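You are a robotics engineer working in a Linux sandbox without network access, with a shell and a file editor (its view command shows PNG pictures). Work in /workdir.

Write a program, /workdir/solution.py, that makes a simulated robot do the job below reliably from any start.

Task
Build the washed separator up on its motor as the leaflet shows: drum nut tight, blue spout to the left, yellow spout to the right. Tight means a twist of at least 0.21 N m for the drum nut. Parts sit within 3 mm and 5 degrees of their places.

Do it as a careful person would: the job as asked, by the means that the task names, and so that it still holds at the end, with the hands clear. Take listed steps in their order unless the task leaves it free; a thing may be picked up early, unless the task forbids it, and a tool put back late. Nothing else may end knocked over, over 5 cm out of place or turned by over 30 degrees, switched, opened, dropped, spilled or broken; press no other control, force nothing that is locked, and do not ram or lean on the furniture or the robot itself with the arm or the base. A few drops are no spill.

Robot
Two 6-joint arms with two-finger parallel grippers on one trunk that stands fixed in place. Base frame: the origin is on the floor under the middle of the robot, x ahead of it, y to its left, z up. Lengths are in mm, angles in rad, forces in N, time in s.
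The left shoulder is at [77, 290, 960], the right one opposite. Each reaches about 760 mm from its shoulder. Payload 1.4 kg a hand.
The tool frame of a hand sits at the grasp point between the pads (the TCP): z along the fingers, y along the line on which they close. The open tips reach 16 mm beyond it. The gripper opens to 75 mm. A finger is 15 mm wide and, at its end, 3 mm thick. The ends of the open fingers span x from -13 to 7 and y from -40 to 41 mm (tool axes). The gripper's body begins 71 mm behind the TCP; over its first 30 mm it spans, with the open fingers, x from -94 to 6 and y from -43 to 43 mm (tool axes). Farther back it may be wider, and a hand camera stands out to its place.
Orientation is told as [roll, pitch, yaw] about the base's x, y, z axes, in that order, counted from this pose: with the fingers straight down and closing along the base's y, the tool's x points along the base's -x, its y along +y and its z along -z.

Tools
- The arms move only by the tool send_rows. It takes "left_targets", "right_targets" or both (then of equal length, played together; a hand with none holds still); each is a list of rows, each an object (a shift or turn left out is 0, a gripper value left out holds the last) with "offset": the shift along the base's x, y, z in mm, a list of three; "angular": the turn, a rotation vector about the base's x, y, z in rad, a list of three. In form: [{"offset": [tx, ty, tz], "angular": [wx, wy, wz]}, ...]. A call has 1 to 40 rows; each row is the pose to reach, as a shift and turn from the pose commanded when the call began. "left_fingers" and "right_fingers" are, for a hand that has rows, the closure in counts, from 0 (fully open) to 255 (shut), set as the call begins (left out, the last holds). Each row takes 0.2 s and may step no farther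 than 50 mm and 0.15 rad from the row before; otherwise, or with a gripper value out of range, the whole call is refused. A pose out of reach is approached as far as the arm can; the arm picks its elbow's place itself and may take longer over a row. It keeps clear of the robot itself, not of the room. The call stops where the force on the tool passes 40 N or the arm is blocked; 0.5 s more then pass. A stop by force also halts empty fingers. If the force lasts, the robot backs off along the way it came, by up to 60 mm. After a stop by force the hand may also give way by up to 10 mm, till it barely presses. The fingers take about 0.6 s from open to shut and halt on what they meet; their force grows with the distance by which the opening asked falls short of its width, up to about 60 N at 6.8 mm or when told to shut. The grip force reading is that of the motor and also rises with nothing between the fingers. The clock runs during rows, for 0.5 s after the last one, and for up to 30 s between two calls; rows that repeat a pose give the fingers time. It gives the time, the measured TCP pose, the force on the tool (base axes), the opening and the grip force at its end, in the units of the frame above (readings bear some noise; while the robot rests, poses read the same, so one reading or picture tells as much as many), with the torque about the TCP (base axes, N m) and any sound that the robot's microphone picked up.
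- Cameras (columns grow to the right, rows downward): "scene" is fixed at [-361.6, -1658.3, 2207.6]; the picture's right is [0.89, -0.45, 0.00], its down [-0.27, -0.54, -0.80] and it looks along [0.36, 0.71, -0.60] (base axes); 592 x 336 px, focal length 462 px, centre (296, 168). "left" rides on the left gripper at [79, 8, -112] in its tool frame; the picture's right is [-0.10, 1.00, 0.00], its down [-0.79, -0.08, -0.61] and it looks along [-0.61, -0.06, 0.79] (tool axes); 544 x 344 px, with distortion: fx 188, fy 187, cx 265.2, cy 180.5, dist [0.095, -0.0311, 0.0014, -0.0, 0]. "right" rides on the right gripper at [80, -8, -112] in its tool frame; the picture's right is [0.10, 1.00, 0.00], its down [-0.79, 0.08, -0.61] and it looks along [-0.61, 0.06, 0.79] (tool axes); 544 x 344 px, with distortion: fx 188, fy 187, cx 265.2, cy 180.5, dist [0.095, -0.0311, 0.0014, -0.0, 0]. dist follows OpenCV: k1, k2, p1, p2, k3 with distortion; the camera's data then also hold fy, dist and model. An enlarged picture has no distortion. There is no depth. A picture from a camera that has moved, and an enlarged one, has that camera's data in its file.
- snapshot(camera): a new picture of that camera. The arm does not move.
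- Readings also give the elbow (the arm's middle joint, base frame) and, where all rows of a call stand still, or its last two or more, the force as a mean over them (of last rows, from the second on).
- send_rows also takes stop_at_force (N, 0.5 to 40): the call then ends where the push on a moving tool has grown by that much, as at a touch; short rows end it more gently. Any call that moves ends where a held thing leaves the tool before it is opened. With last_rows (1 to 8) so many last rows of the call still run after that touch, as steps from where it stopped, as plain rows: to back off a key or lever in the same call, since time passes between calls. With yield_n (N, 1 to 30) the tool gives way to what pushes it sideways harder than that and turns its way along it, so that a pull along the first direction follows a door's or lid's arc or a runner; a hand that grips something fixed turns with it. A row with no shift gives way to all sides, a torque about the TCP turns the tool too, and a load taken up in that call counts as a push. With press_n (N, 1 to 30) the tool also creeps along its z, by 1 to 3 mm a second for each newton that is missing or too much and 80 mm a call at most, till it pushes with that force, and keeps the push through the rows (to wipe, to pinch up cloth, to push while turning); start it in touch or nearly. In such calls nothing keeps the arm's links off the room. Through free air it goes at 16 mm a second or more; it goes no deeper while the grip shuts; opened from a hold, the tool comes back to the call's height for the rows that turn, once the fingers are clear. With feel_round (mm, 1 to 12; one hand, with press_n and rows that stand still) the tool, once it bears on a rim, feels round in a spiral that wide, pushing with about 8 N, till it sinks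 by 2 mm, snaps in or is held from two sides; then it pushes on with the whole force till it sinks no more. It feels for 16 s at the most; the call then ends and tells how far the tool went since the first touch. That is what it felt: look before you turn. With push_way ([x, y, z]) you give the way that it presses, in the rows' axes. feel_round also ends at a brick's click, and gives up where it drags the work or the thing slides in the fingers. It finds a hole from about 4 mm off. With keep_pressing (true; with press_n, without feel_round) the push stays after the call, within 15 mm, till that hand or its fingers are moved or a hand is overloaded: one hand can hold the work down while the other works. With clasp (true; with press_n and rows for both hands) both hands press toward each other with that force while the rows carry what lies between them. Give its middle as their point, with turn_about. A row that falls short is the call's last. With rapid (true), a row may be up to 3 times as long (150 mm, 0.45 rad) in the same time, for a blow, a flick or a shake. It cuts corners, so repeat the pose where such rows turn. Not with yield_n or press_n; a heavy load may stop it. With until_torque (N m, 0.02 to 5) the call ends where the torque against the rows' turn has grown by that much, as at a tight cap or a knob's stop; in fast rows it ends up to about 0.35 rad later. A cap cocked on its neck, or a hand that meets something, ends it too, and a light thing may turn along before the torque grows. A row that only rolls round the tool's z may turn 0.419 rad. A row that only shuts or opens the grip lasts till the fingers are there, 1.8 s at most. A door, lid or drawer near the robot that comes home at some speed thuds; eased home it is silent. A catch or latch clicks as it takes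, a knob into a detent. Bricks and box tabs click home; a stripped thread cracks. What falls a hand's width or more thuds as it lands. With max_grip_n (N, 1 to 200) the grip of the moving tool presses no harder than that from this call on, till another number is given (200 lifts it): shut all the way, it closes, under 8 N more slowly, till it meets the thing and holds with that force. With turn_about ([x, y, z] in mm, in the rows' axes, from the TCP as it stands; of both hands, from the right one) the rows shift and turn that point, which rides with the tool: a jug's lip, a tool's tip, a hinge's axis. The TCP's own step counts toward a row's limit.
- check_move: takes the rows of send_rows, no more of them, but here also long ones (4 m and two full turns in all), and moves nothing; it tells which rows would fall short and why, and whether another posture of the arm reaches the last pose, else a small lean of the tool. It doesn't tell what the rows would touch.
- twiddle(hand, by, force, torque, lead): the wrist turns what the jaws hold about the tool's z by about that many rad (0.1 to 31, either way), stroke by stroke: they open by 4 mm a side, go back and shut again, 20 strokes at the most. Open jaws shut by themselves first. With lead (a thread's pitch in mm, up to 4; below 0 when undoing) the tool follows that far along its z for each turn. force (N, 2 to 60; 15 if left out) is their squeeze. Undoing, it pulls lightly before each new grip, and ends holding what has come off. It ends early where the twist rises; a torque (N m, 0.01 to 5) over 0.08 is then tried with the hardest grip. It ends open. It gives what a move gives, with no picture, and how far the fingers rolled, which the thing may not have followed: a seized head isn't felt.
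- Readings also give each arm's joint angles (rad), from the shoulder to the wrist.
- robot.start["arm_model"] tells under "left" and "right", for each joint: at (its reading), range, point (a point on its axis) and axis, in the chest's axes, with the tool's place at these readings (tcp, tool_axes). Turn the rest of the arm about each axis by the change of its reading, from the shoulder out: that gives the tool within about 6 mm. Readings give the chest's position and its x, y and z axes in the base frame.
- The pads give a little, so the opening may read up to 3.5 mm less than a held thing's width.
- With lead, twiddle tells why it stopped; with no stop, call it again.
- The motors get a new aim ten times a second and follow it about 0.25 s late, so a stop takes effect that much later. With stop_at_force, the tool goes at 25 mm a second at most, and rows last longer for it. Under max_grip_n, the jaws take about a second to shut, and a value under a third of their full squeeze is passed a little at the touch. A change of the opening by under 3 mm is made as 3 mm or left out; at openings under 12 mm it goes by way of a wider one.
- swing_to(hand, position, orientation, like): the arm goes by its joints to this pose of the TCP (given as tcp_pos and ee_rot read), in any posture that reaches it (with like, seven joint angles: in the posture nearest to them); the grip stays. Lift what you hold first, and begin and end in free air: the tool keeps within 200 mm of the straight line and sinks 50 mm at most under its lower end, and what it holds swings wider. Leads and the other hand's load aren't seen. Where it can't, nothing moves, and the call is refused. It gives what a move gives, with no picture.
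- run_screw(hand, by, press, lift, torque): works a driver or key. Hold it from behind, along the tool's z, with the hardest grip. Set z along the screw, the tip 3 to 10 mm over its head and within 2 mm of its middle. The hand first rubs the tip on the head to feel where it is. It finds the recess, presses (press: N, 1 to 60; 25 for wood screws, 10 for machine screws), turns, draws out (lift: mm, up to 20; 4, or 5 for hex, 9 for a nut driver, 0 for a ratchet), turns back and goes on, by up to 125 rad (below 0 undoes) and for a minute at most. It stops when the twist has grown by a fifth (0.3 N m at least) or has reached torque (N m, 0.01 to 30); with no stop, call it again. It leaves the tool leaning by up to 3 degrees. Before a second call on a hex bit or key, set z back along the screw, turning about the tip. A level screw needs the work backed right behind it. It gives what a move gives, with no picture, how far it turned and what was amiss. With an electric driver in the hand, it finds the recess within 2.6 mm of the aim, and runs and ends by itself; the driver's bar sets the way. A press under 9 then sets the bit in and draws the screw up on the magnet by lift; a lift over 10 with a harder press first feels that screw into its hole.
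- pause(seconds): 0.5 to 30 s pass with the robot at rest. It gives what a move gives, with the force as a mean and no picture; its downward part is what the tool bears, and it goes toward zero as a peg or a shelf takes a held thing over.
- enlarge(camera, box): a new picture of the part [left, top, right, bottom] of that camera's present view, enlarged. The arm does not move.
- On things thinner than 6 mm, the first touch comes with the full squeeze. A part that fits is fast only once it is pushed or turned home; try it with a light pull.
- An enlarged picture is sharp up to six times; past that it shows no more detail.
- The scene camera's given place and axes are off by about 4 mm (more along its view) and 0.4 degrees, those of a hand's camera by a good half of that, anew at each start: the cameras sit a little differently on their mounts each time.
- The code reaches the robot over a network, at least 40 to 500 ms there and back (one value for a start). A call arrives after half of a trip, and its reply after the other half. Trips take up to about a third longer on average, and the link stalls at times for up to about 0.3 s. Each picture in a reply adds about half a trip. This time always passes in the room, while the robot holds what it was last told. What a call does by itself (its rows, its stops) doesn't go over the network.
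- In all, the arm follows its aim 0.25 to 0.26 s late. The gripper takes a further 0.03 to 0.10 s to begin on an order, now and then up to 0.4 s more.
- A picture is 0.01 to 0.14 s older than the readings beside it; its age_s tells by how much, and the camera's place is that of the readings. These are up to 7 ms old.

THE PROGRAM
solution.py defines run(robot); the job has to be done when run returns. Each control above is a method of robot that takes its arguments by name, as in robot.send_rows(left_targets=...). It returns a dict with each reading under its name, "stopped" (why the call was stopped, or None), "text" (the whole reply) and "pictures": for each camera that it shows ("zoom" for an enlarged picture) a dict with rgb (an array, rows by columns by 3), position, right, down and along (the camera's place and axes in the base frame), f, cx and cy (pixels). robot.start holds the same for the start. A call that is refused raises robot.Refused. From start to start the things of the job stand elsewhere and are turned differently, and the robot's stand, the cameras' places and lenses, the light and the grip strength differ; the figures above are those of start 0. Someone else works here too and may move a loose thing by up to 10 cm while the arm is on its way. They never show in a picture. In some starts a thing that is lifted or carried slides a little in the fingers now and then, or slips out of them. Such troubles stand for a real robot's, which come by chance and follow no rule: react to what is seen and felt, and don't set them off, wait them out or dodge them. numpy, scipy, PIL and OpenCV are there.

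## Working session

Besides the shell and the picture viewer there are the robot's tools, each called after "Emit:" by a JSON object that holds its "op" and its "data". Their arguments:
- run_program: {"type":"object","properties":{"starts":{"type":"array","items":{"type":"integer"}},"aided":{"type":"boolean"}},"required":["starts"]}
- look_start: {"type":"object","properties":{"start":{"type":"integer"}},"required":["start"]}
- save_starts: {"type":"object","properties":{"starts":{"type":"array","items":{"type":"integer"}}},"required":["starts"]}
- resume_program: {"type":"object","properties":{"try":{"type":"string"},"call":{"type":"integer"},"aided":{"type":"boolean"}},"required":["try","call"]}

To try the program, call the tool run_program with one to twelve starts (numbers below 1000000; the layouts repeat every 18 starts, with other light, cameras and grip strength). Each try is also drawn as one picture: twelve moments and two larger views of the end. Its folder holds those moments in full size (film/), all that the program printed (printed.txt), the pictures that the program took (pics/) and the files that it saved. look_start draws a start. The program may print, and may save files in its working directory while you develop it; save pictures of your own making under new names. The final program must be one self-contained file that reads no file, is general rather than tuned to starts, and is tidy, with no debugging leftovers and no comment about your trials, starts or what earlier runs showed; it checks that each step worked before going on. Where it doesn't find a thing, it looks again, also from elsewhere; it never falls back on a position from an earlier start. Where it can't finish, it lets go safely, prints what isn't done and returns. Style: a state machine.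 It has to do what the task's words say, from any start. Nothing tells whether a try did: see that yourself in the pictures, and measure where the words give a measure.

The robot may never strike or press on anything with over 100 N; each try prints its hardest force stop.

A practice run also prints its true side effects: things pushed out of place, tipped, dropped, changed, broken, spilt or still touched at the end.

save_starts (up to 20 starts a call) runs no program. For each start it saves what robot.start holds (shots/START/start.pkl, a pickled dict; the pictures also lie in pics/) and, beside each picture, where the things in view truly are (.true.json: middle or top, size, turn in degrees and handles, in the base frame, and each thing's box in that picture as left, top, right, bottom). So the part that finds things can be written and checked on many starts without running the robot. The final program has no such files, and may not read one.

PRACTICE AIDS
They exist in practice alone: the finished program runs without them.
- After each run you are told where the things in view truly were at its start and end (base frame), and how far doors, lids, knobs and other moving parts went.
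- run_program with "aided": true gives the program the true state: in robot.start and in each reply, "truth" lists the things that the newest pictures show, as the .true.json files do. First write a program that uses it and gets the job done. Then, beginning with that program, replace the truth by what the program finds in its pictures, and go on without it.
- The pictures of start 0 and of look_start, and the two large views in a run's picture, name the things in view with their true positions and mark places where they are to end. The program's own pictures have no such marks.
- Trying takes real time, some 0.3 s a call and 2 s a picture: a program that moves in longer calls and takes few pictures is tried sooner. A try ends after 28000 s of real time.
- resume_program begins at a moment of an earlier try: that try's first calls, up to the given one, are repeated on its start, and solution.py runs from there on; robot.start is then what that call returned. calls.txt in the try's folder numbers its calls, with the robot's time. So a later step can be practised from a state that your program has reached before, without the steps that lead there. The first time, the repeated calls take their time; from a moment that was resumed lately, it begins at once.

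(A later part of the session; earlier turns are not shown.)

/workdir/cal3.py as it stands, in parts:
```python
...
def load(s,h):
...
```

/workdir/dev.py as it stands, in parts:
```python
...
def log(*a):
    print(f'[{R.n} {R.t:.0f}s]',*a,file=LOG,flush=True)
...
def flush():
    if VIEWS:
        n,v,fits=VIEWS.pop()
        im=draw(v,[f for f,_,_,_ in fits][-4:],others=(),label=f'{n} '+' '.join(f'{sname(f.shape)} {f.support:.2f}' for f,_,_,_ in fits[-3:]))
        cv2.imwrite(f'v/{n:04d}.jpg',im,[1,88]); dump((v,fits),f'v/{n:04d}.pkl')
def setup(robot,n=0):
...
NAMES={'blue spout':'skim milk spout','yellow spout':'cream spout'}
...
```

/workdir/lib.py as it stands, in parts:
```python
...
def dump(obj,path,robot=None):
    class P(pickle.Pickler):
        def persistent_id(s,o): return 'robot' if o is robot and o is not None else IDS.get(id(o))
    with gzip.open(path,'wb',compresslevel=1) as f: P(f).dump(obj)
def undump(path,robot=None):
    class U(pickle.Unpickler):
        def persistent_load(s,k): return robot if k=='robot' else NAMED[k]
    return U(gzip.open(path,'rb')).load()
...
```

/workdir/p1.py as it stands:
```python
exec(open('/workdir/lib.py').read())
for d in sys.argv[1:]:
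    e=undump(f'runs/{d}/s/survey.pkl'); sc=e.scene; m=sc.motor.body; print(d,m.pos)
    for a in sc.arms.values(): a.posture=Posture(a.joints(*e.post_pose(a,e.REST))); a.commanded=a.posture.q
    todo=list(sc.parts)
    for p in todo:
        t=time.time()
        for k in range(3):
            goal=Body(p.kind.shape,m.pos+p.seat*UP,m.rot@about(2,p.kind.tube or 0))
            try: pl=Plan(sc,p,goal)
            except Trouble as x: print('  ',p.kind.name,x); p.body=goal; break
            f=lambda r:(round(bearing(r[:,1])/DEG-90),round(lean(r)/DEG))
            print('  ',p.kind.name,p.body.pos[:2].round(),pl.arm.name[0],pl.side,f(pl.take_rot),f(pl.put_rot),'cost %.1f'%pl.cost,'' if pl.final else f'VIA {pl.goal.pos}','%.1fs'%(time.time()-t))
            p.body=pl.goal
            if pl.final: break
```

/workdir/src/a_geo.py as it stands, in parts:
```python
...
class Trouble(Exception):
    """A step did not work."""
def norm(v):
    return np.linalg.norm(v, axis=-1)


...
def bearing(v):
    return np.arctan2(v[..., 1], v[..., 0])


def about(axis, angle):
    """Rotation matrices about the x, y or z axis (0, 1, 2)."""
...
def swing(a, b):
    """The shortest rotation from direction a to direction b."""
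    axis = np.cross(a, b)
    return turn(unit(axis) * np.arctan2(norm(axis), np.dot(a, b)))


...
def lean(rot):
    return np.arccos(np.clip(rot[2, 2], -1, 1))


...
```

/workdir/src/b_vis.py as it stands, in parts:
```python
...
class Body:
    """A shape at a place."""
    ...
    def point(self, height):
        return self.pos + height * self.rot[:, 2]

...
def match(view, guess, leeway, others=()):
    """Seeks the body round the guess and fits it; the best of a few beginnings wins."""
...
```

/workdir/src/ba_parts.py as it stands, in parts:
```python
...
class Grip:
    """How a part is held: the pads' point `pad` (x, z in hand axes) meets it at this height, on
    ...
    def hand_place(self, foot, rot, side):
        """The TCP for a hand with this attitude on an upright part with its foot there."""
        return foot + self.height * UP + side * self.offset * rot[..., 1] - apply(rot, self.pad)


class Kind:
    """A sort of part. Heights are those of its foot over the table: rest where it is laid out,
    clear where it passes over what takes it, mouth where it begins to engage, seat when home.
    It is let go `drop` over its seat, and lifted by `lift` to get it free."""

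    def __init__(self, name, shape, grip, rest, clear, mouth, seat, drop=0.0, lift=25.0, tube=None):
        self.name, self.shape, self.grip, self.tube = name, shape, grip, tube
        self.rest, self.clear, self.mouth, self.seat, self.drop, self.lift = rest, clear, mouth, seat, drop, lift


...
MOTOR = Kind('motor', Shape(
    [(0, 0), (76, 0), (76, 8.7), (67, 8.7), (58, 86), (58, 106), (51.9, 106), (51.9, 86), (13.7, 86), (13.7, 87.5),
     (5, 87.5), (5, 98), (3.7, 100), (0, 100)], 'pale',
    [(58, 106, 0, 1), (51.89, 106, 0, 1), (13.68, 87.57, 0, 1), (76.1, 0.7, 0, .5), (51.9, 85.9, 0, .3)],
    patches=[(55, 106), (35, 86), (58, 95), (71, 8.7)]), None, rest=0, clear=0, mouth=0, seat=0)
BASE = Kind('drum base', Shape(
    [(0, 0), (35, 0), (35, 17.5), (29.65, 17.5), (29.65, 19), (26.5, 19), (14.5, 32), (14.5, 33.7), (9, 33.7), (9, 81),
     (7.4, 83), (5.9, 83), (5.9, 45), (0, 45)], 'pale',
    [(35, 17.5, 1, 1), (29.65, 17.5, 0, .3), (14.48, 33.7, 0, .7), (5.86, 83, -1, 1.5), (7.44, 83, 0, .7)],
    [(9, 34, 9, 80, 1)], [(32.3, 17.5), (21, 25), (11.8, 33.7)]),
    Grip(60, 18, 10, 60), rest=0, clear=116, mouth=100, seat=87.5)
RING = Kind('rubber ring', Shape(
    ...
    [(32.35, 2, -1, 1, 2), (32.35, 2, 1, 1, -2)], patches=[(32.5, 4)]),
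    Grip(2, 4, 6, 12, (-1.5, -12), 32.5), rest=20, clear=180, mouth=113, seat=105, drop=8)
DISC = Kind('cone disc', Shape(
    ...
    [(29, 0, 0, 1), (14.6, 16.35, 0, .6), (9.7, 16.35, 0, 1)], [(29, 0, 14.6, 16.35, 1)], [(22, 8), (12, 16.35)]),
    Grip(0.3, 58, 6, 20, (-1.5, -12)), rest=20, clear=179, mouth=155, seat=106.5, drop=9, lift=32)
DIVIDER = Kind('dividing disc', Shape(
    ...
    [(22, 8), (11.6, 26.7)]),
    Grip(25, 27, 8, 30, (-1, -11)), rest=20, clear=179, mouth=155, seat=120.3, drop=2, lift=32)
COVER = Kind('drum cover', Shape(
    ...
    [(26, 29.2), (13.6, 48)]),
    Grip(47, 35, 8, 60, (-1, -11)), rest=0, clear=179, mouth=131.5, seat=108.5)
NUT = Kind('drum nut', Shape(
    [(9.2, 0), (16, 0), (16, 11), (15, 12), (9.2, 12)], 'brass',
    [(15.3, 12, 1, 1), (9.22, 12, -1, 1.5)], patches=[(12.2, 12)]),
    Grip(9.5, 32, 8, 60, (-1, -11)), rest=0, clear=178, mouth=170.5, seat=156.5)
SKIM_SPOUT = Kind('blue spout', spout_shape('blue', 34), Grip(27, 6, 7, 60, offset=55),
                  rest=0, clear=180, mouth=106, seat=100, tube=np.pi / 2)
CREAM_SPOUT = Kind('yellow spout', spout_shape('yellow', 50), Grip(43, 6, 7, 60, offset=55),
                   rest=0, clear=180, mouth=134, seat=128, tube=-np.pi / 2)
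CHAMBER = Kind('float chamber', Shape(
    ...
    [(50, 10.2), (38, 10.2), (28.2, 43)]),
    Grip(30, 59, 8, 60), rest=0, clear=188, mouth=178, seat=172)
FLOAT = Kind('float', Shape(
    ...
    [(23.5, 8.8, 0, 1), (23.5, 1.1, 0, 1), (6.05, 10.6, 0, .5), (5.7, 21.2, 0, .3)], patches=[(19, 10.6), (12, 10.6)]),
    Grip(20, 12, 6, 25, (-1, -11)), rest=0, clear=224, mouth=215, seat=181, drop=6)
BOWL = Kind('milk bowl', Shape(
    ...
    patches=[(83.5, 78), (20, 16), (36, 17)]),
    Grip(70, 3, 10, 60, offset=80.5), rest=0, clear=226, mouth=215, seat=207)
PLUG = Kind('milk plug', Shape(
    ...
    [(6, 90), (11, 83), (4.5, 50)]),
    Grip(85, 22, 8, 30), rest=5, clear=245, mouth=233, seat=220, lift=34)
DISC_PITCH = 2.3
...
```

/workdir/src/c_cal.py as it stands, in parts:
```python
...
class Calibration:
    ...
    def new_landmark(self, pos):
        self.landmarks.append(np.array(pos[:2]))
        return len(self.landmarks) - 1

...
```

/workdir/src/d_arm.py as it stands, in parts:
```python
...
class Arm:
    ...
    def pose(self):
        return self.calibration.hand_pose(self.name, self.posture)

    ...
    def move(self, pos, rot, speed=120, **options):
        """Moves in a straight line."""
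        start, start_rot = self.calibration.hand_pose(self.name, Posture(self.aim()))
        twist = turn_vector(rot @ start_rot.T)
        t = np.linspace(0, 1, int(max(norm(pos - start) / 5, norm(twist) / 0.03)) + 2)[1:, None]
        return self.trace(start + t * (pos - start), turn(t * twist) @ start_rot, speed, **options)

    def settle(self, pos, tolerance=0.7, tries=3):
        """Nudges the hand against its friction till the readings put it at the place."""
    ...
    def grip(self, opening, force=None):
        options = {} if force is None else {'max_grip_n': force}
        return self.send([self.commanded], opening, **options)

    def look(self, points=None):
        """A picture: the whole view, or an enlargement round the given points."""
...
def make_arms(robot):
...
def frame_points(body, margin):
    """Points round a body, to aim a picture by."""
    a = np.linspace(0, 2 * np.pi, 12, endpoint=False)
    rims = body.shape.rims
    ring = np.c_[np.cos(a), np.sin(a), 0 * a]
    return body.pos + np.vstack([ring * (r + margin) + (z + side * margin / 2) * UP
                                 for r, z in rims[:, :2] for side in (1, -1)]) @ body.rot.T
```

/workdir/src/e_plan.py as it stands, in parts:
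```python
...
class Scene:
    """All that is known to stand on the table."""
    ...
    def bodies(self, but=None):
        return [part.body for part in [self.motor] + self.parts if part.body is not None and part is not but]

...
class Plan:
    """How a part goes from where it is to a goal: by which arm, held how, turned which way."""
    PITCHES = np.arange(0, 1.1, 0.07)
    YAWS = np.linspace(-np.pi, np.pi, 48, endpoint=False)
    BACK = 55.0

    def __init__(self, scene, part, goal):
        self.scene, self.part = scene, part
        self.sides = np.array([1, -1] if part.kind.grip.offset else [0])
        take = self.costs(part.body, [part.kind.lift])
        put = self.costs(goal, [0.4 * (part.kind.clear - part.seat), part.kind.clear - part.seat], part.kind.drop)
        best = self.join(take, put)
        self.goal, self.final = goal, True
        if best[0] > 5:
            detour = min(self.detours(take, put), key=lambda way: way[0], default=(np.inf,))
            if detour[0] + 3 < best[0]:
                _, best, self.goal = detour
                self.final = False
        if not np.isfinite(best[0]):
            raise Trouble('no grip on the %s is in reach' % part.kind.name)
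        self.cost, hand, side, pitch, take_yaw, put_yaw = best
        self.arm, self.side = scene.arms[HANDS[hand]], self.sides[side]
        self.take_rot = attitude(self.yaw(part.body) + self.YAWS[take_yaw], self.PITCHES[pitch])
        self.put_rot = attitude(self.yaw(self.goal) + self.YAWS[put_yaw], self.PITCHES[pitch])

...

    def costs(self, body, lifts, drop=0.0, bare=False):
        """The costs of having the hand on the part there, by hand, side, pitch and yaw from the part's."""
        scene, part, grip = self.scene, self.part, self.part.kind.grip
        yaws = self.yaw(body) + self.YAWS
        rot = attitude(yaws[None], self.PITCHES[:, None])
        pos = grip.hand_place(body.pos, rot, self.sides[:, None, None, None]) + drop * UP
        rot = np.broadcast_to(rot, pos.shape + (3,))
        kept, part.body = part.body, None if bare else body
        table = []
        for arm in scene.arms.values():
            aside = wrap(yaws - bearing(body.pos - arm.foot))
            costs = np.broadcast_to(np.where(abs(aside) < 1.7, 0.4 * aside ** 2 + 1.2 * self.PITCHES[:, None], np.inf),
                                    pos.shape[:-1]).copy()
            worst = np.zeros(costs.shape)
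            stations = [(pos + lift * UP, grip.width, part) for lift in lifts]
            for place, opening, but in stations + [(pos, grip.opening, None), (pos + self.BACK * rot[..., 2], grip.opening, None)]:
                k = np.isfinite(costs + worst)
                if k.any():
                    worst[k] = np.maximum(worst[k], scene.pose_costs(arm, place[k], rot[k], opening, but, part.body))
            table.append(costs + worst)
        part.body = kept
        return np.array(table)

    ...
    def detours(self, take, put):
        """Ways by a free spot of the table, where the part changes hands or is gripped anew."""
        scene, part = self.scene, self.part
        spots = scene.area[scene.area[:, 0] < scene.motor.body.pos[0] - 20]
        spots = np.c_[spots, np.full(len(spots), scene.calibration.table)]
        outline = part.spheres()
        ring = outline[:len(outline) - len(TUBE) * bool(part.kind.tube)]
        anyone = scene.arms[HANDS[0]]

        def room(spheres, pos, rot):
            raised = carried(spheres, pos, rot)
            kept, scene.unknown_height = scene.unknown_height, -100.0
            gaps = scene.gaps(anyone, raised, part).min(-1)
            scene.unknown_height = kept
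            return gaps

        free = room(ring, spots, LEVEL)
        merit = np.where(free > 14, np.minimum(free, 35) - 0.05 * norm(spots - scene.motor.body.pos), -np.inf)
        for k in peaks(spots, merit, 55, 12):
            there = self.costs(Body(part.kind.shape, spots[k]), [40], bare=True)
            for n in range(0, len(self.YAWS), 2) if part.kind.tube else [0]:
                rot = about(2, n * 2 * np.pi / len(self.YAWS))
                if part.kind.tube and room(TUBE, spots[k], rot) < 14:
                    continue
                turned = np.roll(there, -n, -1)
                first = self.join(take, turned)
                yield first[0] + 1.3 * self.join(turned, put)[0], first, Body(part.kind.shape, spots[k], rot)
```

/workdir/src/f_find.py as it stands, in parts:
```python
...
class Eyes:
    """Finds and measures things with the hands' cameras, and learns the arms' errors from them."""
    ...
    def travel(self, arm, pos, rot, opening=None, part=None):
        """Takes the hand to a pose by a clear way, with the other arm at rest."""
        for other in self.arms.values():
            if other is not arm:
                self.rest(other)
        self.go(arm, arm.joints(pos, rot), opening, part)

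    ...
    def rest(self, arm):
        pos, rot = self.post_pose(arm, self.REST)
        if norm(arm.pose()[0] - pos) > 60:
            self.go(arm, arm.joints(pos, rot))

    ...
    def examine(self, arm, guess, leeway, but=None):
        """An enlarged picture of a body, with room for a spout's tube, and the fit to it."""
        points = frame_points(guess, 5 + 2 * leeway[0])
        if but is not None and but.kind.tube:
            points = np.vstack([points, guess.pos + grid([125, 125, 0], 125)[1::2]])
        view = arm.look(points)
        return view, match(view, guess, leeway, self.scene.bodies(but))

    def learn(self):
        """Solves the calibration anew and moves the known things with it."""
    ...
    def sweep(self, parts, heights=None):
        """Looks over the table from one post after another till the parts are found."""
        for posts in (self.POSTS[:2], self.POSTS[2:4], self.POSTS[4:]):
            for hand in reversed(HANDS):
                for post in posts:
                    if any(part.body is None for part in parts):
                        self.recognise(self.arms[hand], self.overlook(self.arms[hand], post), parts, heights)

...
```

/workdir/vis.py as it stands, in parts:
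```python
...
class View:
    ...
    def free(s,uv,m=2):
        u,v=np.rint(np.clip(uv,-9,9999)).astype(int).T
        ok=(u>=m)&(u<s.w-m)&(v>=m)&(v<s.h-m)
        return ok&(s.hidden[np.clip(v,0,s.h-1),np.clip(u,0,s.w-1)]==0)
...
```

```bash
cd /workdir && python3 - <<'E'
def sub(f,a,b):
    s=open(f).read(); assert a in s,(f,a); open(f,'w').write(s.replace(a,b,1))
f='src/ba_parts.py'
sub(f,"""    It is let go `drop` over its seat, and lifted by `lift` to get it free.\"\"\"

    def __init__(self, name, shape, grip, rest, clear, mouth, seat, drop=0.0, lift=25.0, tube=None):
        self.name, self.shape, self.grip, self.tube = name, shape, grip, tube
        self.rest, self.clear, self.mouth, self.seat, self.drop, self.lift = rest, clear, mouth, seat, drop, lift
""","""    It goes onto another kind, is let go `drop` over its seat, and lifted by `lift` to get it free.\"\"\"

    def __init__(self, name, shape, grip, onto, rest, clear, mouth, seat, drop=0.0, lift=25.0, tube=None):
        self.name, self.shape, self.grip, self.onto, self.tube = name, shape, grip, onto, tube
        self.rest, self.clear, self.mouth, self.seat, self.drop, self.lift = rest, clear, mouth, seat, drop, lift

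    def depth(self):
        \"\"\"How far the fingertips go down beside it.\"\"\"
        return self.shape.top - self.grip.height + 9
""")
sub(f,"None, rest=0, clear=0","None, None, rest=0, clear=0")
s=open(f).read()
for a,b in [("Grip(60, 18, 10, 60), ","MOTOR"),("32.5), rest","BASE"),("(-1.5, -12)), rest","BASE"),("Grip(25, 27, 8, 30, (-1, -11)), ","BASE"),("Grip(47, 35, 8, 60, (-1, -11)), ","BASE"),("Grip(9.5, 32, 8, 60, (-1, -11)), ","BASE"),
  ("Grip(30, 59, 8, 60), ","CREAM_SPOUT"),("Grip(20, 12, 6, 25, (-1, -11)), ","CHAMBER"),("offset=80.5), ","CHAMBER"),("Grip(85, 22, 8, 30), ","BOWL")]:
    assert a in s,a
    s=s.replace(a,a[:-4]+b+', rest' if a.endswith('rest') else a+b+', ')
s=s.replace("Grip(27, 6, 7, 60, offset=55),\n","Grip(27, 6, 7, 60, offset=55), MOTOR,\n").replace("Grip(43, 6, 7, 60, offset=55),\n","Grip(43, 6, 7, 60, offset=55), SKIM_SPOUT,\n")
s=s.replace("Grip(2, 4, 6, 12, (-1.5, -12), 32.5), BASE, rest=20, clear=180, mouth=113, seat=105, drop=8)","Grip(2, 4, 5, 12, (-1.5, -12), 32.5), BASE, rest=20, clear=180, mouth=125, seat=105, drop=11)")
open(f,'w').write(s)
f='src/e_plan.py'
sub(f,"""    BACK = 55.0
""","""    STAND_OFF = (45.0, 6.0)
""")
sub(f,"""            for place, opening, but in stations + [(pos, grip.opening, None), (pos + self.BACK * rot[..., 2], grip.opening, None)]:
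""","""            stations += [(pos + lift * UP, grip.opening, None) for lift in (0, part.kind.depth() + above)]
            for place, opening, but in stations:
""")
sub(f,"def costs(self, body, lifts, drop=0.0, bare=False):","def costs(self, body, lifts, above, drop=0.0, bare=False):")
sub(f,"take = self.costs(part.body, [part.kind.lift])","take = self.costs(part.body, [part.kind.lift], self.STAND_OFF[0])")
sub(f,"put = self.costs(goal, [0.4 * (part.kind.clear - part.seat), part.kind.clear - part.seat], part.kind.drop)","rise = part.kind.clear + self.HOVER - part.seat - part.kind.drop\n        put = self.costs(goal, [0.35 * rise, rise], 15, part.kind.drop)")
sub(f,"    STAND_OFF = (45.0, 6.0)\n","    STAND_OFF = (45.0, 6.0)\n    HOVER = 12.0\n")
sub(f,"[40], bare=True)","[40], self.STAND_OFF[0], bare=True)")
E
cat > src/g_job.py <<'E'


# ---------------------------------------------------------------- the job

class Job:
    """The state machine. Each state is a method that returns the name of the next one."""
    MOST_TROUBLES = 8

    def __init__(self, robot):
        self.robot = robot
        self.calibration, self.arms = make_arms(robot)
        self.scene = Scene(self.calibration, self.arms)
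        self.eyes = Eyes(self.scene)
        self.state = 'survey'
        self.part = self.plan = self.arm = self.goal = None
        self.troubles = 0

    def step(self):
        try:
            self.state = getattr(self, self.state)()
        except (Trouble, self.robot.Refused) as trouble:
            print('Trouble in state %s: %s' % (self.state, trouble))
            self.troubles += 1
            self.state = 'recover' if self.troubles < self.MOST_TROUBLES else 'give_up'

    # ------------------------------------------------------------ helpers

    def seat_of(self, part):
        motor = self.scene.motor.body
        return Body(part.kind.shape, motor.point(part.seat), motor.rot @ about(2, part.kind.tube or 0))

    def held(self):
        """Where the part in the hand is now."""
        pos, rot = self.arm.pose()
        return Body(self.part.kind.shape, pos + rot @ self.part.hold[0], rot @ self.part.hold[1])

    def note_hold(self, body):
        pos, rot = self.arm.pose()
        self.part.hold = rot.T @ (body.pos - pos), rot.T @ body.rot

    def hand_for(self, lift, rot):
        """The hand's pose, near this attitude, that holds the part upright so high over its goal."""
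        offset, turned = self.part.hold
        rot = swing(rot @ turned[:, 2], UP) @ rot
        if self.part.kind.tube:
            rot = about(2, bearing(self.goal.rot[:, 0]) - bearing(rot @ turned[:, 0])) @ rot
        return self.goal.pos + lift * UP - rot @ offset, rot

    def check_hold(self):
        if abs(self.arm.opening - self.part.kind.grip.width + 1) > 3.5:
            raise Trouble('the %s is not in the hand' % self.part.kind.name)

    # ------------------------------------------------------------ states

    def survey(self):
        self.eyes.survey()
        return 'choose'

    def choose(self):
        self.part = next((part for part in self.scene.parts if not part.placed), None)
        if self.part is None:
            return 'finish'
        if self.part.body is None:
            return 'search'
        self.plan = Plan(self.scene, self.part, self.seat_of(self.part))
        self.arm, self.goal = self.plan.arm, self.plan.goal
        return 'approach'

    def search(self):
        self.eyes.sweep([self.part])
        if self.part.body is None:
            raise Trouble('the %s is not to be seen' % self.part.kind.name)
        return 'choose'

    def approach(self):
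        """Comes down over the part in stages, and makes sure at each that it is still there."""
        arm, part, kind, rot = self.arm, self.part, self.part.kind, self.plan.take_rot
        for stage, above in enumerate(Plan.STAND_OFF):
            pos = kind.grip.hand_place(part.body.pos, rot, self.plan.side) + (kind.depth() + above) * UP
            if stage:
                arm.move(pos, rot, 90)
            else:
                self.eyes.travel(arm, pos, rot, kind.grip.opening)
            view, fit = self.eyes.examine(arm, part.body, (2, 2, 1.5, 0.015) if stage else (5, 5, 2.5, 0.02), part)
            if fit.support < 0.6:
                part.body = None
                return 'search'
            if not stage and norm(fit.pos - part.body.pos) < 8:
                self.calibration.add(arm.name, view, fit, part.landmark, part.height)
            part.body.pos = fit.pos
        return 'grasp'

    def grasp(self):
        arm, part, kind, rot = self.arm, self.part, self.part.kind, self.plan.take_rot
        pos = kind.grip.hand_place(part.body.pos, rot, self.plan.side)
        if arm.move(pos, rot, 40):
            raise Trouble('the hand met something on its way to the %s' % kind.name)
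        arm.settle(pos)
        arm.grip(0, kind.grip.force)
        self.check_hold()
        self.note_hold(part.body)
        part.body = part.landmark = None
        arm.move(pos + kind.lift * UP, rot, 50)
        self.check_hold()
        return 'carry'

    def carry(self):
        kind = self.part.kind
        lift = kind.clear + Plan.HOVER - self.part.seat if self.plan.final else 35
        self.eyes.travel(self.arm, *self.hand_for(lift, self.plan.put_rot), part=self.part)
        self.check_hold()
        return 'align'

    def align(self):
        """Measures, in one picture, how the part sits in the hand and where its seat is."""
        arm, part, kind = self.arm, self.part, self.part.kind
        base = next(other for other in [self.scene.motor] + self.scene.parts if other.kind is kind.onto)
        view = arm.look(np.vstack([frame_points(self.held(), 10), frame_points(base.body, 6)]))
        fit = match(view, self.held(), (2.5, 2.5, 2.5, 0.06))
        if fit.support < 0.5:
            raise Trouble('the %s is not to be seen in the hand' % kind.name)
        self.note_hold(fit)
        if self.plan.final:
            seat = match(view, base.body, (2, 2, 2, 0.01), self.scene.bodies(base) + [fit])
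            if seat.support > 0.5:
                self.goal.pos = seat.point(kind.mouth - base.seat) + (part.seat - kind.mouth) * UP
        return 'insert'

    def insert(self):
        arm, part, kind = self.arm, self.part, self.part.kind
        rot = self.hand_for(0, self.plan.put_rot)[1]
        top = kind.clear - part.seat if self.plan.final else 20
        mouth = kind.mouth - part.seat if self.plan.final else 4
        for lift, speed in ((top, 60), (mouth + 4, 60)):
            pos, rot = self.hand_for(lift, rot)
            arm.move(pos, rot, speed)
        arm.settle(pos)
        log('   at mouth', arm.pose()[0] - pos)
        for lift in (max(mouth - 6, kind.drop - 1), kind.drop - 1):
            pos, rot = self.hand_for(lift, rot)
            arm.move(pos, rot, 30)
            log('   inserted', lift, arm.pose()[0] - pos)
            if (arm.pose()[0] - pos)[2] > 4:
                raise Trouble('the %s does not go home' % kind.name)
        return 'screw' if kind is NUT else 'release'

    def release(self):
        arm, part, kind = self.arm, self.part, self.part.kind
        arm.grip(kind.grip.opening)
        part.hold = None
        pos, rot = arm.pose()
        arm.move(pos + (kind.depth() + 15) * UP, rot, 60)
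        part.body = self.goal
        return 'check'

    def check(self):
        arm, part = self.arm, self.part
        view, fit = self.eyes.examine(arm, part.body, (2, 2, 2, 0.03), part)
        if fit.support < 0.5:
            raise Trouble('the %s is not in its place' % part.kind.name)
        if self.plan.final:
            part.body, part.placed, part.height = self.seat_of(part), True, part.seat
            part.landmark = self.scene.motor.landmark
        else:
            part.body.pos, part.height = fit.pos, 0
            part.landmark = self.calibration.new_landmark(fit.pos)
        self.eyes.learn()
        return 'choose'

    def recover(self):
        return None

    def screw(self):
        return None

    def finish(self):
        for arm in self.arms.values():
            self.eyes.rest(arm)
        return None
E
cat >> dev.py <<'E'
def truth_line(job):
    p=job.part
    if p is None or not R.truth: return ''
    near=job.held().pos if p.hold else (p.body.pos if p.body is not None else job.scene.motor.body.pos)
    c=[t for t in R.truth if t['name']==NAMES.get(p.kind.name,p.kind.name)]
    if not c: return ''
    t=min(c,key=lambda t:norm(np.array(t['centre'])-near-UP*(p.kind.shape.top/2+2)))
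    return f"believed {near.round(1)} true {t['centre']} z{t['foot_top_z']} tilt {t['tilt']} yaw {t['yaw']}"
def start_job(robot):
    t=robot.start['time']
    if t>0:
        c=[f for d in open('/workdir/resume.txt').read().split() for f in sorted(glob.glob(f'/workdir/runs/{d}/s/*.pkl')) if abs(float(f.split('_')[-1][:-4])-t)<0.06]
        c=[f for f in c if int(os.path.basename(f)[:4])==int(open('/workdir/resume_n.txt').read())] if os.path.exists('/workdir/resume_n.txt') else c
        r=setup(robot,int(os.path.basename(c[-1])[:4])); r.t=t; job=undump(c[-1],r); log('resumed',c[-1])
    else:
        r=setup(robot); job=Job(r)
    return r,job
def drive(r,job,until=lambda j:False):
    try:
        while job.state and not until(job):
            log('==',job.state,job.part.kind.name if job.part else '',truth_line(job))
            was=job.state; job.step()
            if was=='choose' and job.state=='approach':
                pl=job.plan; f=lambda r:(round(bearing(r[:,1])/DEG-90),round(lean(r)/DEG))
                log('plan',job.part.kind.name,pl.arm.name,pl.side,f(pl.take_rot),f(pl.put_rot),round(pl.cost,1),'' if pl.final else f'VIA {pl.goal.pos}')
            mv=job.eyes.motor_views; job.eyes.motor_views=[]
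            dump(job,f's/{r.n:04d}_{job.state}_{r.t:.2f}.pkl',r); job.eyes.motor_views=mv
    except Exception: traceback.print_exc(file=sys.stdout)
    flush(); print('ended in',job.state,job.part.kind.name if job.part else '',r.n,'calls')
E
cat > solution.py <<'E'
exec(open('/workdir/dev.py').read())
def run(robot):
    r,job=start_job(robot); drive(r,job)
E
sed -i 's/m=sc.motor.body; print/m=sc.motor.body; print/' p1.py; python3 p1.py 010_start0 010_start7 | grep -v disc; head -5 runs/010_start0/calls.txt; tail -4 runs/010_start0/calls.txt
```

```text
010_start0 [544.74 100.6  728.43]
   drum base [344. 119.] l 0 (-30, 24) (-22, 24) cost 1.0  0.1s
   rubber ring [ 608. -365.] r -1 (30, 48) (37, 48) cost 3.1  0.1s
   drum cover [339. -25.] l 0 (-53, 28) (-22, 28) cost 1.3  0.1s
   drum nut [433. -40.] l 0 (-45, 24) (-22, 24) cost 1.1  0.1s
   blue spout [421. 297.] l -1 (-15, 28) (-17, 28) cost 1.3  0.2s
   yellow spout [700. 216.] l 1 (-5, 44) (-23, 44) cost 2.2 VIA [470.   340.   728.43] 1.4s
   yellow spout [470. 340.] l -1 (22, 24) (-55, 24) cost 1.2  1.6s
   float chamber [342. 563.] l 0 (45, 28) (-22, 28) cost 1.3  0.0s
   float [ 410. -379.] r 0 (22, 48) (37, 48) cost 4.2  0.0s
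   milk bowl [616. 566.] l -1 (7, 36) (-38, 36) cost 1.6  0.0s
   milk plug [ 399. -225.] l 0 (-60, 44) (-22, 44) cost 1.8  0.0s
010_start7 [547.86 100.48 729.04]
   drum base [414. 111.] l 0 (-30, 20) (-22, 20) cost 0.9  0.1s
   rubber ring [ 565. -311.] r -1 (30, 48) (37, 48) cost 3.0  0.1s
   drum cover [348.   1.] l 0 (-45, 28) (-22, 28) cost 1.2  0.1s
   drum nut [ 333. -112.] l 0 (-60, 24) (-22, 24) cost 1.0  0.1s
   blue spout [372. 271.] l 1 (14, 16) (21, 16) cost 1.1  0.1s
   yellow spout [603. 270.] l 1 (40, 28) (-31, 28) cost 1.6  0.1s
   float chamber [366. 616.] l 0 (45, 28) (-22, 28) cost 1.2  0.0s
   float [ 340. -314.] l 0 (-53, 48) (-22, 48) cost 3.4  0.1s
   milk bowl [565. 485.] l 1 (22, 32) (0, 32) cost 1.4  0.1s
   milk plug [ 348. -217.] l 0 (-60, 40) (-22, 40) cost 1.7  0.0s
1 2.0 s send_rows
2 2.2 s snapshot
3 3.2 s enlarge
4 6.4 s send_rows
5 9.3 s send_rows
57 67.1 s snapshot
58 67.6 s enlarge
59 68.2 s enlarge
60 68.7 s enlarge
```

```bash
cd /workdir && python3 - <<'E'
s=open('dev.py').read()
a=s.index("    t=robot.start['time']"); b=s.index("    else:\n        r=setup(robot); job=Job(r)")
s=s[:a]+"""    if robot.start.get('time',1)>0:
        import json; st=os.getcwd().split('_start')[-1].split('_')[0]; f=json.load(open('/workdir/resume.json'))[st]
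        r=setup(robot,int(os.path.basename(f)[:4])); job=undump(f,r); log('resumed',f)
"""+s[b:]
s=s.replace("f's/{r.n:04d}_{job.state}_{r.t:.2f}.pkl'","f's/{r.n:04d}_{job.state}_{job.part.kind.name.split()[-1] if job.part else 0}.pkl'")
open('dev.py','w').write(s)
E
cat > rs.py <<'E'
# python3 rs.py 011_start4 0123 [state]: choose the pickle for a resume
import sys,json,glob,os
d=json.load(open('/workdir/resume.json')) if os.path.exists('/workdir/resume.json') else {}
f=sorted(glob.glob(f'/workdir/runs/{sys.argv[1]}/s/{int(sys.argv[2]):04d}_{sys.argv[3] if len(sys.argv)>3 else ""}*'),key=os.path.getmtime)[0]
d[sys.argv[1].split('_start')[-1].split('_')[0]]=f; json.dump(d,open('/workdir/resume.json','w')); print(f)
E
cat > lg.sh <<'E'
#!/bin/bash
# lg.sh run from to
awk -v a=${2:-0} -v b=${3:-99999} '{n=substr($1,2)+0} n>=a&&n<=b' runs/$1/log.txt | sed 's/send_rows //; s/    */ /g; s/, /,/g; s/ M \[[^]]*\]//; s/_fingers//; s/  */ /g' | cut -c1-${W:-190}
E
chmod +x lg.sh
```

```text
(no output)
```

Emit:
{"op": "run_program", "data": {"starts": [4,7], "aided": true}}

```text
start 4: the program ran to its end; ended at 225 s after 183 calls; force stops 0; side effects: gs disc is still touched; gs disc is still touched; picture: runs/011_start4/film.png
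truly, at the start (base frame, mm): drum base middle [396.0, -190.0, 771.0], turned -134.0 degrees; rubber ring middle [591.0, -606.0, 752.0], turned -95.0 degrees; cone disc middle [527.0, -335.0, 758.0], turned -95.0 degrees; cone disc middle [519.0, -422.0, 758.0], turned -95.0 degrees; cone disc middle [511.0, -510.0, 758.0], turned -95.0 degrees; cone disc middle [504.0, -597.0, 758.0], turned -95.0 degrees; cone disc middle [615.0, -342.0, 758.0], turned -95.0 degrees; cone disc middle [607.0, -430.0, 758.0], turned -95.0 degrees; dividing disc middle [599.0, -518.0, 763.0], turned -95.0 degrees; drum cover middle [360.0, -301.0, 754.0], turned 171.0 degrees; skim milk spout middle [376.0, 63.0, 747.0], turned 106.0 degrees; cream spout middle [587.0, -5.0, 755.0], turned 13.0 degrees; float chamber middle [454.0, 316.0, 751.0], turned -12.0 degrees; float middle [340.0, -683.0, 741.0], turned 143.0 degrees; milk bowl middle [644.0, 191.0, 769.0], turned -81.0 degrees; milk plug middle [404.0, -429.0, 780.0], turned -122.0 degrees
truly, at the end (base frame, mm): drum base middle [546.0, -200.0, 859.0], turned -135.0 degrees; rubber ring middle [544.0, -193.0, 839.0], turned -61.0 degrees; cone disc middle [546.0, -201.0, 851.0], turned -81.0 degrees; cone disc middle [519.0, -422.0, 758.0], turned -95.0 degrees; cone disc middle [511.0, -510.0, 758.0], turned -95.0 degrees; cone disc middle [504.0, -597.0, 758.0], turned -95.0 degrees; cone disc middle [547.0, -201.0, 860.0], turned -72.0 degrees; cone disc middle [607.0, -430.0, 758.0], turned -95.0 degrees; dividing disc middle [599.0, -518.0, 763.0], turned -95.0 degrees; drum cover middle [360.0, -301.0, 754.0], turned 171.0 degrees; skim milk spout middle [376.0, 63.0, 747.0], turned 106.0 degrees; cream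 spout middle [587.0, -5.0, 755.0], turned 13.0 degrees; float chamber middle [454.0, 316.0, 751.0], turned -12.0 degrees; float middle [340.0, -683.0, 741.0], turned 143.0 degrees; milk bowl middle [644.0, 191.0, 769.0], turned -81.0 degrees; milk plug middle [404.0, -429.0, 780.0], turned -122.0 degrees
Trouble in state insert: the cone disc does not go home
ended in None cone disc 183 calls

start 7: the program ran to its end; ended at 119 s after 98 calls; force stops 0; side effects: gs drum is still touched; picture: runs/011_start7/film.png
truly, at the start (base frame, mm): drum base middle [412.0, 113.0, 771.0], turned 144.0 degrees; rubber ring middle [565.0, -308.0, 752.0], turned -87.0 degrees; cone disc middle [462.0, -50.0, 758.0], turned -87.0 degrees; cone disc middle [467.0, -138.0, 758.0], turned -87.0 degrees; cone disc middle [472.0, -225.0, 758.0], turned -87.0 degrees; cone disc middle [477.0, -313.0, 758.0], turned -87.0 degrees; cone disc middle [550.0, -45.0, 758.0], turned -87.0 degrees; cone disc middle [555.0, -133.0, 758.0], turned -87.0 degrees; dividing disc middle [560.0, -220.0, 763.0], turned -87.0 degrees; drum cover middle [347.0, 2.0, 754.0], turned -69.0 degrees; skim milk spout middle [377.0, 312.0, 747.0], turned 82.0 degrees; cream spout middle [638.0, 253.0, 755.0], turned -21.0 degrees; float chamber middle [364.0, 619.0, 751.0], turned 125.0 degrees; float middle [338.0, -312.0, 741.0], turned 31.0 degrees; milk bowl middle [562.0, 488.0, 769.0], turned -76.0 degrees; milk plug middle [347.0, -216.0, 780.0], turned -83.0 degrees
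truly, at the end (base frame, mm): drum base middle [544.0, 102.0, 871.0], turned 152.0 degrees; rubber ring middle [565.0, -308.0, 752.0], turned -87.0 degrees; cone disc middle [462.0, -50.0, 758.0], turned -87.0 degrees; cone disc middle [467.0, -138.0, 758.0], turned -87.0 degrees; cone disc middle [472.0, -225.0, 758.0], turned -87.0 degrees; cone disc middle [477.0, -313.0, 758.0], turned -87.0 degrees; cone disc middle [550.0, -45.0, 758.0], turned -87.0 degrees; cone disc middle [555.0, -133.0, 758.0], turned -87.0 degrees; dividing disc middle [560.0, -220.0, 763.0], turned -87.0 degrees; drum cover middle [347.0, 2.0, 754.0], turned -69.0 degrees; skim milk spout middle [377.0, 312.0, 747.0], turned 82.0 degrees; cream spout middle [638.0, 253.0, 755.0], turned -21.0 degrees; float chamber middle [364.0, 619.0, 751.0], turned 125.0 degrees; float middle [338.0, -312.0, 741.0], turned 31.0 degrees; milk bowl middle [562.0, 488.0, 769.0], turned -76.0 degrees; milk plug middle [347.0, -216.0, 780.0], turned -83.0 degrees
Trouble in state insert: the drum base does not go home
ended in None drum base 98 calls
```

```bash
cd /workdir && ./lg.sh 011_start7 85; echo; ./lg.sh 011_start4 96 | grep -v "^\S* \S* [lr] [0-9]* ->" 
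```

```text
[85 101s] fit BASE sup 0.98 col 0.88 n 303 at [414.8 111.7 730.1] d [ 0.1 0.5 -0.4] tilt [-0.2 0.1] sd [0.08 0.06 0.12]
[85 101s] == grasp drum base believed [414.8 111.7 730.1] true [412.0,113.0,771.0] z[730.0,813.0] tilt 0 yaw 144.0
[86 104s] l 7 -> [411.4,106.4,801.1] F [-0.5,0.3,1.8] open 37.9 0.0 
[87 105s] l 2 -> [411.1,107.0,799.7] F [0.2,0.3,0.1] open 37.9 0.0 
[88 106s] l 2 -> [412.2,106.5,800.9] F [-0.3,0.0,-0.4] open 37.9 0.0 
[89 107s] l 1 {'max_grip_n': 60,'left': 255} -> [412.4,106.3,801.4] F [-1.1,1.1,0.4] open 16.9 58.0 
[90 108s] l 5 -> [409.0,108.4,821.4] F [0.0,-0.9,-1.8] open 16.9 57.5 
[90 108s] == carry drum base believed [410.3 114.4 750.3] true [408.0,115.0,791.0] z[748.0,833.0] tilt 1 yaw 144.0
[91 111s] l 11 -> [543.2,98.3,922.5] F [-0.8,0.6,-2.3] open 16.9 58.1 
[91 111s] == align drum base believed [543.3 102.9 850.2] true [540.0,102.0,890.0] z[848.0,933.0] tilt 1 yaw 152.0
[92 111s] fit BASE sup 0.92 col 1.00 n 155 at [543.5 102.9 850.1] d [ 0.3 -0.3 -0.4] tilt [ 1. -0.5] sd [0.17 0.13 0.18]
[92 111s] fit MOTOR sup 0.93 col 0.63 n 174 at [548.7 100.2 730. ] d [ 1.3 -0.2 0.7] tilt [-0.1 0. ] sd [0.34 0.29 0.2 ]
[92 111s] == insert drum base believed [543.5 102.9 850.1] true [541.0,102.0,890.0] z[848.0,933.0] tilt 1 yaw 152.0
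[93 113s] l 3 -> [544.2,98.7,911.9] F [0.4,-1.0,-1.6] open 16.9 57.9 
[94 114s] l 3 -> [544.0,99.1,903.1] F [1.4,-1.8,-0.2] open 16.9 58.2 
[95 115s] l 2 -> [547.9,96.7,907.3] F [-1.7,0.7,-2.5] open 16.9 57.6 
[96 116s] l 2 -> [547.3,95.8,907.3] F [-0.7,0.1,-1.8] open 16.9 57.8 
[97 117s] l 2 -> [546.1,96.4,903.7] F [0.7,0.3,-1.3] open 16.9 58.3 
[97 117s] at mouth [-0.54 0.8 -2.94]
[98 119s] l 4 -> [546.0,96.7,902.7] F [2.4,-1.2,2.0] open 16.9 57.7 
[98 119s] inserted 6.5 [-0.7 1. 5.95]
[98 119s] == recover drum base believed [547.2 101.8 829.9] true [544.0,102.0,871.0] z[828.0,913.0] tilt 1 yaw 152.0

[96 104s] r 9 {'right': 0} -> [489.8,-278.2,988.7] F [-0.4,0.9,-1.1] open 75.0 0.1 
[98 104s] fit BOWL sup 0.80 col 1.00 n 289 at [645.3 189.8 728.6] d [-0.6 1.5 -1.7] tilt [0. 0.] sd [0.19 0.36 0.18]
[98 104s] == choose 
[98 104s] plan drum base right 0 (15,16) (15,16) 0.7 
[98 104s] == approach drum base believed [ 395.2 -190.7 730. ] true [396.0,-190.0,771.0] z[730.0,813.0] tilt 0 yaw -134.0
[99 107s] r 8 {'right': 126} -> [395.7,-189.3,875.5] F [0.3,-1.1,0.4] open 38.1 0.1 
[100 107s] fit BASE sup 0.98 col 1.00 n 268 at [ 396.2 -190.1 730.6] d [1. 0.6 0.5] tilt [-0.2 -0.1] sd [0.09 0.06 0.19]
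[102 109s] fit BASE sup 0.98 col 1.00 n 310 at [ 395.8 -190.1 730.3] d [-0.4 -0.1 -0.3] tilt [-0.2 -0.1] sd [0.08 0.05 0.12]
[102 109s] == grasp drum base believed [ 395.8 -190.1 730.3] true [396.0,-190.0,771.0] z[730.0,813.0] tilt 0 yaw -134.0
[107 116s] r 1 {'max_grip_n': 60,'right': 255} -> [394.5,-188.6,798.5] F [0.1,-0.8,-0.1] open 17.1 53.3 
[108 118s] == carry drum base believed [ 394. -192. 752.6] true [394.0,-191.0,794.0] z[751.0,836.0] tilt 1 yaw -134.0
[109 120s] == align drum base believed [ 541. -204.1 852.5] true [541.0,-203.0,893.0] z[851.0,936.0] tilt 1 yaw -134.0
[110 120s] fit BASE sup 0.91 col 1.00 n 142 at [ 541.1 -203.9 852.9] d [-0.1 0.1 0.3] tilt [0.6 0. ] sd [0.17 0.13 0.21]
[110 120s] fit MOTOR sup 0.89 col 1.00 n 168 at [ 545.3 -200.8 729.8] d [ 0.7 -0.4 -0.2] tilt [-0.1 -0.1] sd [0.29 0.26 0.22]
[110 120s] == insert drum base believed [ 541.1 -203.9 852.9] true [541.0,-203.0,893.0] z[851.0,936.0] tilt 1 yaw -134.0
[115 127s] at mouth [0.36 0.27 0.02]
[116 128s] inserted 6.5 [ 0.68 0.58 -1.09]
[117 130s] inserted -1.0 [0.85 0.44 1.71]
[117 130s] == release drum base believed [ 545. -200.4 818. ] true [545.0,-200.0,859.0] z[816.0,901.0] tilt 1 yaw -134.0
[118 131s] r 1 {'right': 126} -> [544.5,-197.7,885.8] F [-0.4,0.2,0.7] open 38.1 0.0 
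[119 133s] == check drum base believed [ 545.1 -201. 817.3] true [545.0,-200.0,858.0] z[817.0,900.0] tilt 0 yaw -134.0
[120 133s] fit BASE sup 0.97 col 1.00 n 308 at [ 544.6 -200.5 817.7] d [-0.5 0.5 0.4] tilt [-0.1 -0.1] sd [0.08 0.05 0.14]
[120 133s] == choose drum base believed [ 544.8 -200.3 817.3] true [545.0,-200.0,858.0] z[817.0,900.0] tilt 0 yaw -134.0
[120 133s] plan rubber ring right 1 (-15,32) (15,32) 2.4 
[120 133s] == approach rubber ring believed [ 589.2 -607. 749.8] true [591.0,-606.0,752.0] z[750.0,754.0] tilt 0 yaw -95.0
[121 137s] r 14 {'right': 207} -> [598.8,-578.3,826.0] F [-1.4,0.7,0.1] open 14.1 0.0 
[122 137s] fit RING sup 1.00 col 1.00 n 340 at [ 590.1 -606.5 750.5] d [0.9 0.5 0.7] tilt [0.1 0.1] sd [0.1 0.05 0.11]
[124 139s] fit RING sup 0.98 col 1.00 n 339 at [ 589.8 -606.5 750.5] d [-0.2 -0.1 -0. ] tilt [0.2 0.1] sd [0.07 0.04 0.05]
[124 139s] == grasp rubber ring believed [ 589.8 -606.5 750.5] true [591.0,-606.0,752.0] z[750.0,754.0] tilt 0 yaw -95.0
[129 146s] r 1 {'max_grip_n': 12,'right': 255} -> [596.4,-577.4,770.1] F [1.1,0.2,1.6] open 3.6 12.7 
[130 148s] == carry rubber ring believed [ 589.5 -606.1 779.3] true [592.0,-605.0,781.0] z[778.0,784.0] tilt 1 yaw -92.0
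[131 152s] == align rubber ring believed [ 546. -202.3 929.2] true [547.0,-202.0,931.0] z[928.0,934.0] tilt 1 yaw -63.0
[132 152s] fit RING sup 1.00 col 0.58 n 224 at [ 547.5 -202.3 929.6] d [ 1.2 -0.2 -0.3] tilt [1. 1.1] sd [0.3 0.05 0.17]
[132 152s] fit BASE sup 0.98 col 1.00 n 228 at [ 544.9 -200.2 817.6] d [0. 0.1 0.3] tilt [-0.2 -0. ] sd [0.14 0.08 0.18]
[132 152s] == insert rubber ring believed [ 547.5 -202.3 929.6] true [547.0,-202.0,931.0] z[928.0,934.0] tilt 1 yaw -63.0
[137 159s] at mouth [-0.06 -0.2 -1.53]
[138 161s] inserted 14.0 [0.19 0.45 2.43]
[139 162s] inserted 10 [-0.25 0.1 2.36]
[139 162s] == release rubber ring believed [ 544.4 -200.1 847.4] true [545.0,-199.0,849.0] z[847.0,852.0] tilt 1 yaw -63.0
[140 163s] r 1 {'right': 207} -> [534.8,-166.5,866.7] F [0.3,-0.7,-0.2] open 14.4 0.1 
[141 165s] == check rubber ring believed [ 544.8 -200.3 835.1] true [545.0,-199.0,837.0] z[835.0,839.0] tilt 0 yaw -63.0
[142 165s] fit RING sup 0.82 col 1.00 n 293 at [ 545. -200.3 835.6] d [ 0.3 -0.1 0.5] tilt [ 0.2 -0.1] sd [0.1 0.02 0.08]
[142 165s] == choose rubber ring believed [ 544.8 -200.2 834.8] true [545.0,-199.0,837.0] z[835.0,839.0] tilt 0 yaw -63.0
[142 165s] plan cone disc right 0 (0,16) (15,16) 0.7 
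[142 165s] == approach cone disc believed [ 527.3 -335.2 749.8] true [527.0,-335.0,758.0] z[750.0,767.0] tilt 0 yaw -95.0
[143 168s] r 10 {'right': 17} -> [529.7,-337.5,833.8] F [-1.4,0.3,0.4] open 69.6 0.0 
[144 168s] fit DISC sup 0.96 col 0.89 n 245 at [ 526.5 -335.3 751.1] d [-0.8 -0.2 1.4] tilt [ 0. -0.1] sd [0.12 0.03 0.16]
[146 170s] fit DISC sup 0.82 col 0.92 n 309 at [ 526.4 -335.5 750.5] d [-0.1 -0.2 -0.6] tilt [ 0.3 -0.1] sd [0.1 0.03 0.1 ]
[146 170s] == grasp cone disc believed [ 526.4 -335.5 750.5] true [527.0,-335.0,758.0] z[750.0,767.0] tilt 0 yaw -95.0
[151 178s] r 1 {'max_grip_n': 20,'right': 255} -> [525.6,-333.3,761.4] F [-0.1,-0.1,1.5] open 57.0 16.5 
[152 179s] == carry cone disc believed [ 527.1 -334.6 781.6] true [528.0,-334.0,790.0] z[780.0,799.0] tilt 1 yaw -96.0
[153 182s] == align cone disc believed [ 544.8 -194.4 918.7] true [544.0,-192.0,927.0] z[919.0,936.0] tilt 1 yaw -80.0
[154 182s] fit DISC sup 0.96 col 0.91 n 167 at [ 544.3 -194.1 919.2] d [-0.6 0.4 -0. ] tilt [1.1 0.2] sd [0.24 0.11 0.17]
[154 182s] fit BASE sup 0.84 col 0.96 n 145 at [ 545.2 -201.7 817.1] d [ 0.4 -1.5 -0.2] tilt [-0. -0.] sd [0.39 0.14 0.52]
[154 182s] == insert cone disc believed [ 544.3 -194.1 919.2] true [544.0,-192.0,927.0] z[919.0,936.0] tilt 1 yaw -80.0
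[159 190s] at mouth [-1.3 0.34 0.66]
[160 191s] inserted 42.5 [-0.33 -0.22 0.47]
[161 194s] inserted 8 [ 0.23 -0.88 1.91]
[161 194s] == release cone disc believed [ 545.5 -202.6 846. ] true [546.0,-202.0,854.0] z[845.0,863.0] tilt 0 yaw -80.0
[162 195s] r 1 {'right': 17} -> [544.9,-200.1,857.1] F [0.0,-0.6,0.3] open 69.9 0.1 
[163 197s] == check cone disc believed [ 545.2 -201.8 836.1] true [545.0,-200.0,849.0] z[836.0,862.0] tilt 9 yaw -80.0
[164 197s] fit DISC sup 0.53 col 1.00 n 260 at [ 545.2 -202. 840.4] d [ 0. -0.3 4.3] tilt [0.8 6.4] sd [0.15 0.09 0.19]
[164 197s] == choose cone disc believed [ 544.7 -200.3 836.5] true [545.0,-200.0,849.0] z[836.0,862.0] tilt 9 yaw -80.0
[164 197s] plan cone disc right 0 (-8,24) (15,24) 1.0 
[164 197s] == approach cone disc believed [ 614.7 -343.3 750. ] true [615.0,-343.0,758.0] z[750.0,767.0] tilt 0 yaw -95.0
[165 200s] r 10 {'right': 17} -> [613.5,-344.1,837.1] F [0.2,-0.1,0.0] open 69.9 0.1 
[166 200s] fit DISC sup 0.90 col 0.84 n 266 at [ 613.9 -344.1 750.3] d [-0.8 -0.7 0.3] tilt [0.1 0. ] sd [0.15 0.03 0.16]
[168 202s] fit DISC sup 0.87 col 0.91 n 310 at [ 614.4 -343.9 750.1] d [ 0.4 0.2 -0.2] tilt [ 0.3 -0.1] sd [0.12 0.02 0.09]
[168 202s] == grasp cone disc believed [ 614.4 -343.9 750.1] true [615.0,-343.0,758.0] z[750.0,767.0] tilt 0 yaw -95.0
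[173 209s] r 1 {'max_grip_n': 20,'right': 255} -> [612.0,-340.9,761.4] F [2.8,0.1,1.5] open 57.0 15.9 
[174 212s] == carry cone disc believed [ 616. -342.6 783.2] true [617.0,-342.0,792.0] z[783.0,800.0] tilt 0 yaw -95.0
[175 214s] == align cone disc believed [ 544.4 -197.3 918.7] true [544.0,-196.0,927.0] z[918.0,936.0] tilt 0 yaw -72.0
[176 214s] fit DISC sup 0.99 col 0.87 n 152 at [ 544.6 -197.6 919. ] d [-0.3 -0.4 0.2] tilt [ 0.7 -0.1] sd [0.37 0.14 0.18]
[176 214s] fit BASE sup 0.70 col 0.67 n 146 at [ 545.6 -201.1 817.5] d [ 1. -0.9 0. ] tilt [-0.2 -0. ] sd [0.29 0.15 0.59]
[176 214s] == insert cone disc believed [ 544.6 -197.6 919. ] true [544.0,-196.0,927.0] z[918.0,936.0] tilt 0 yaw -72.0
[181 221s] at mouth [ 0.64 -0.41 0.26]
[182 223s] inserted 40.2 [-0.11 -0.44 0.96]
[183 225s] inserted 8 [ 1.06 -0.58 4.81]
[183 225s] == recover cone disc believed [ 546.5 -201.7 851.6] true [547.0,-201.0,860.0] z[851.0,869.0] tilt 0 yaw -72.0
```

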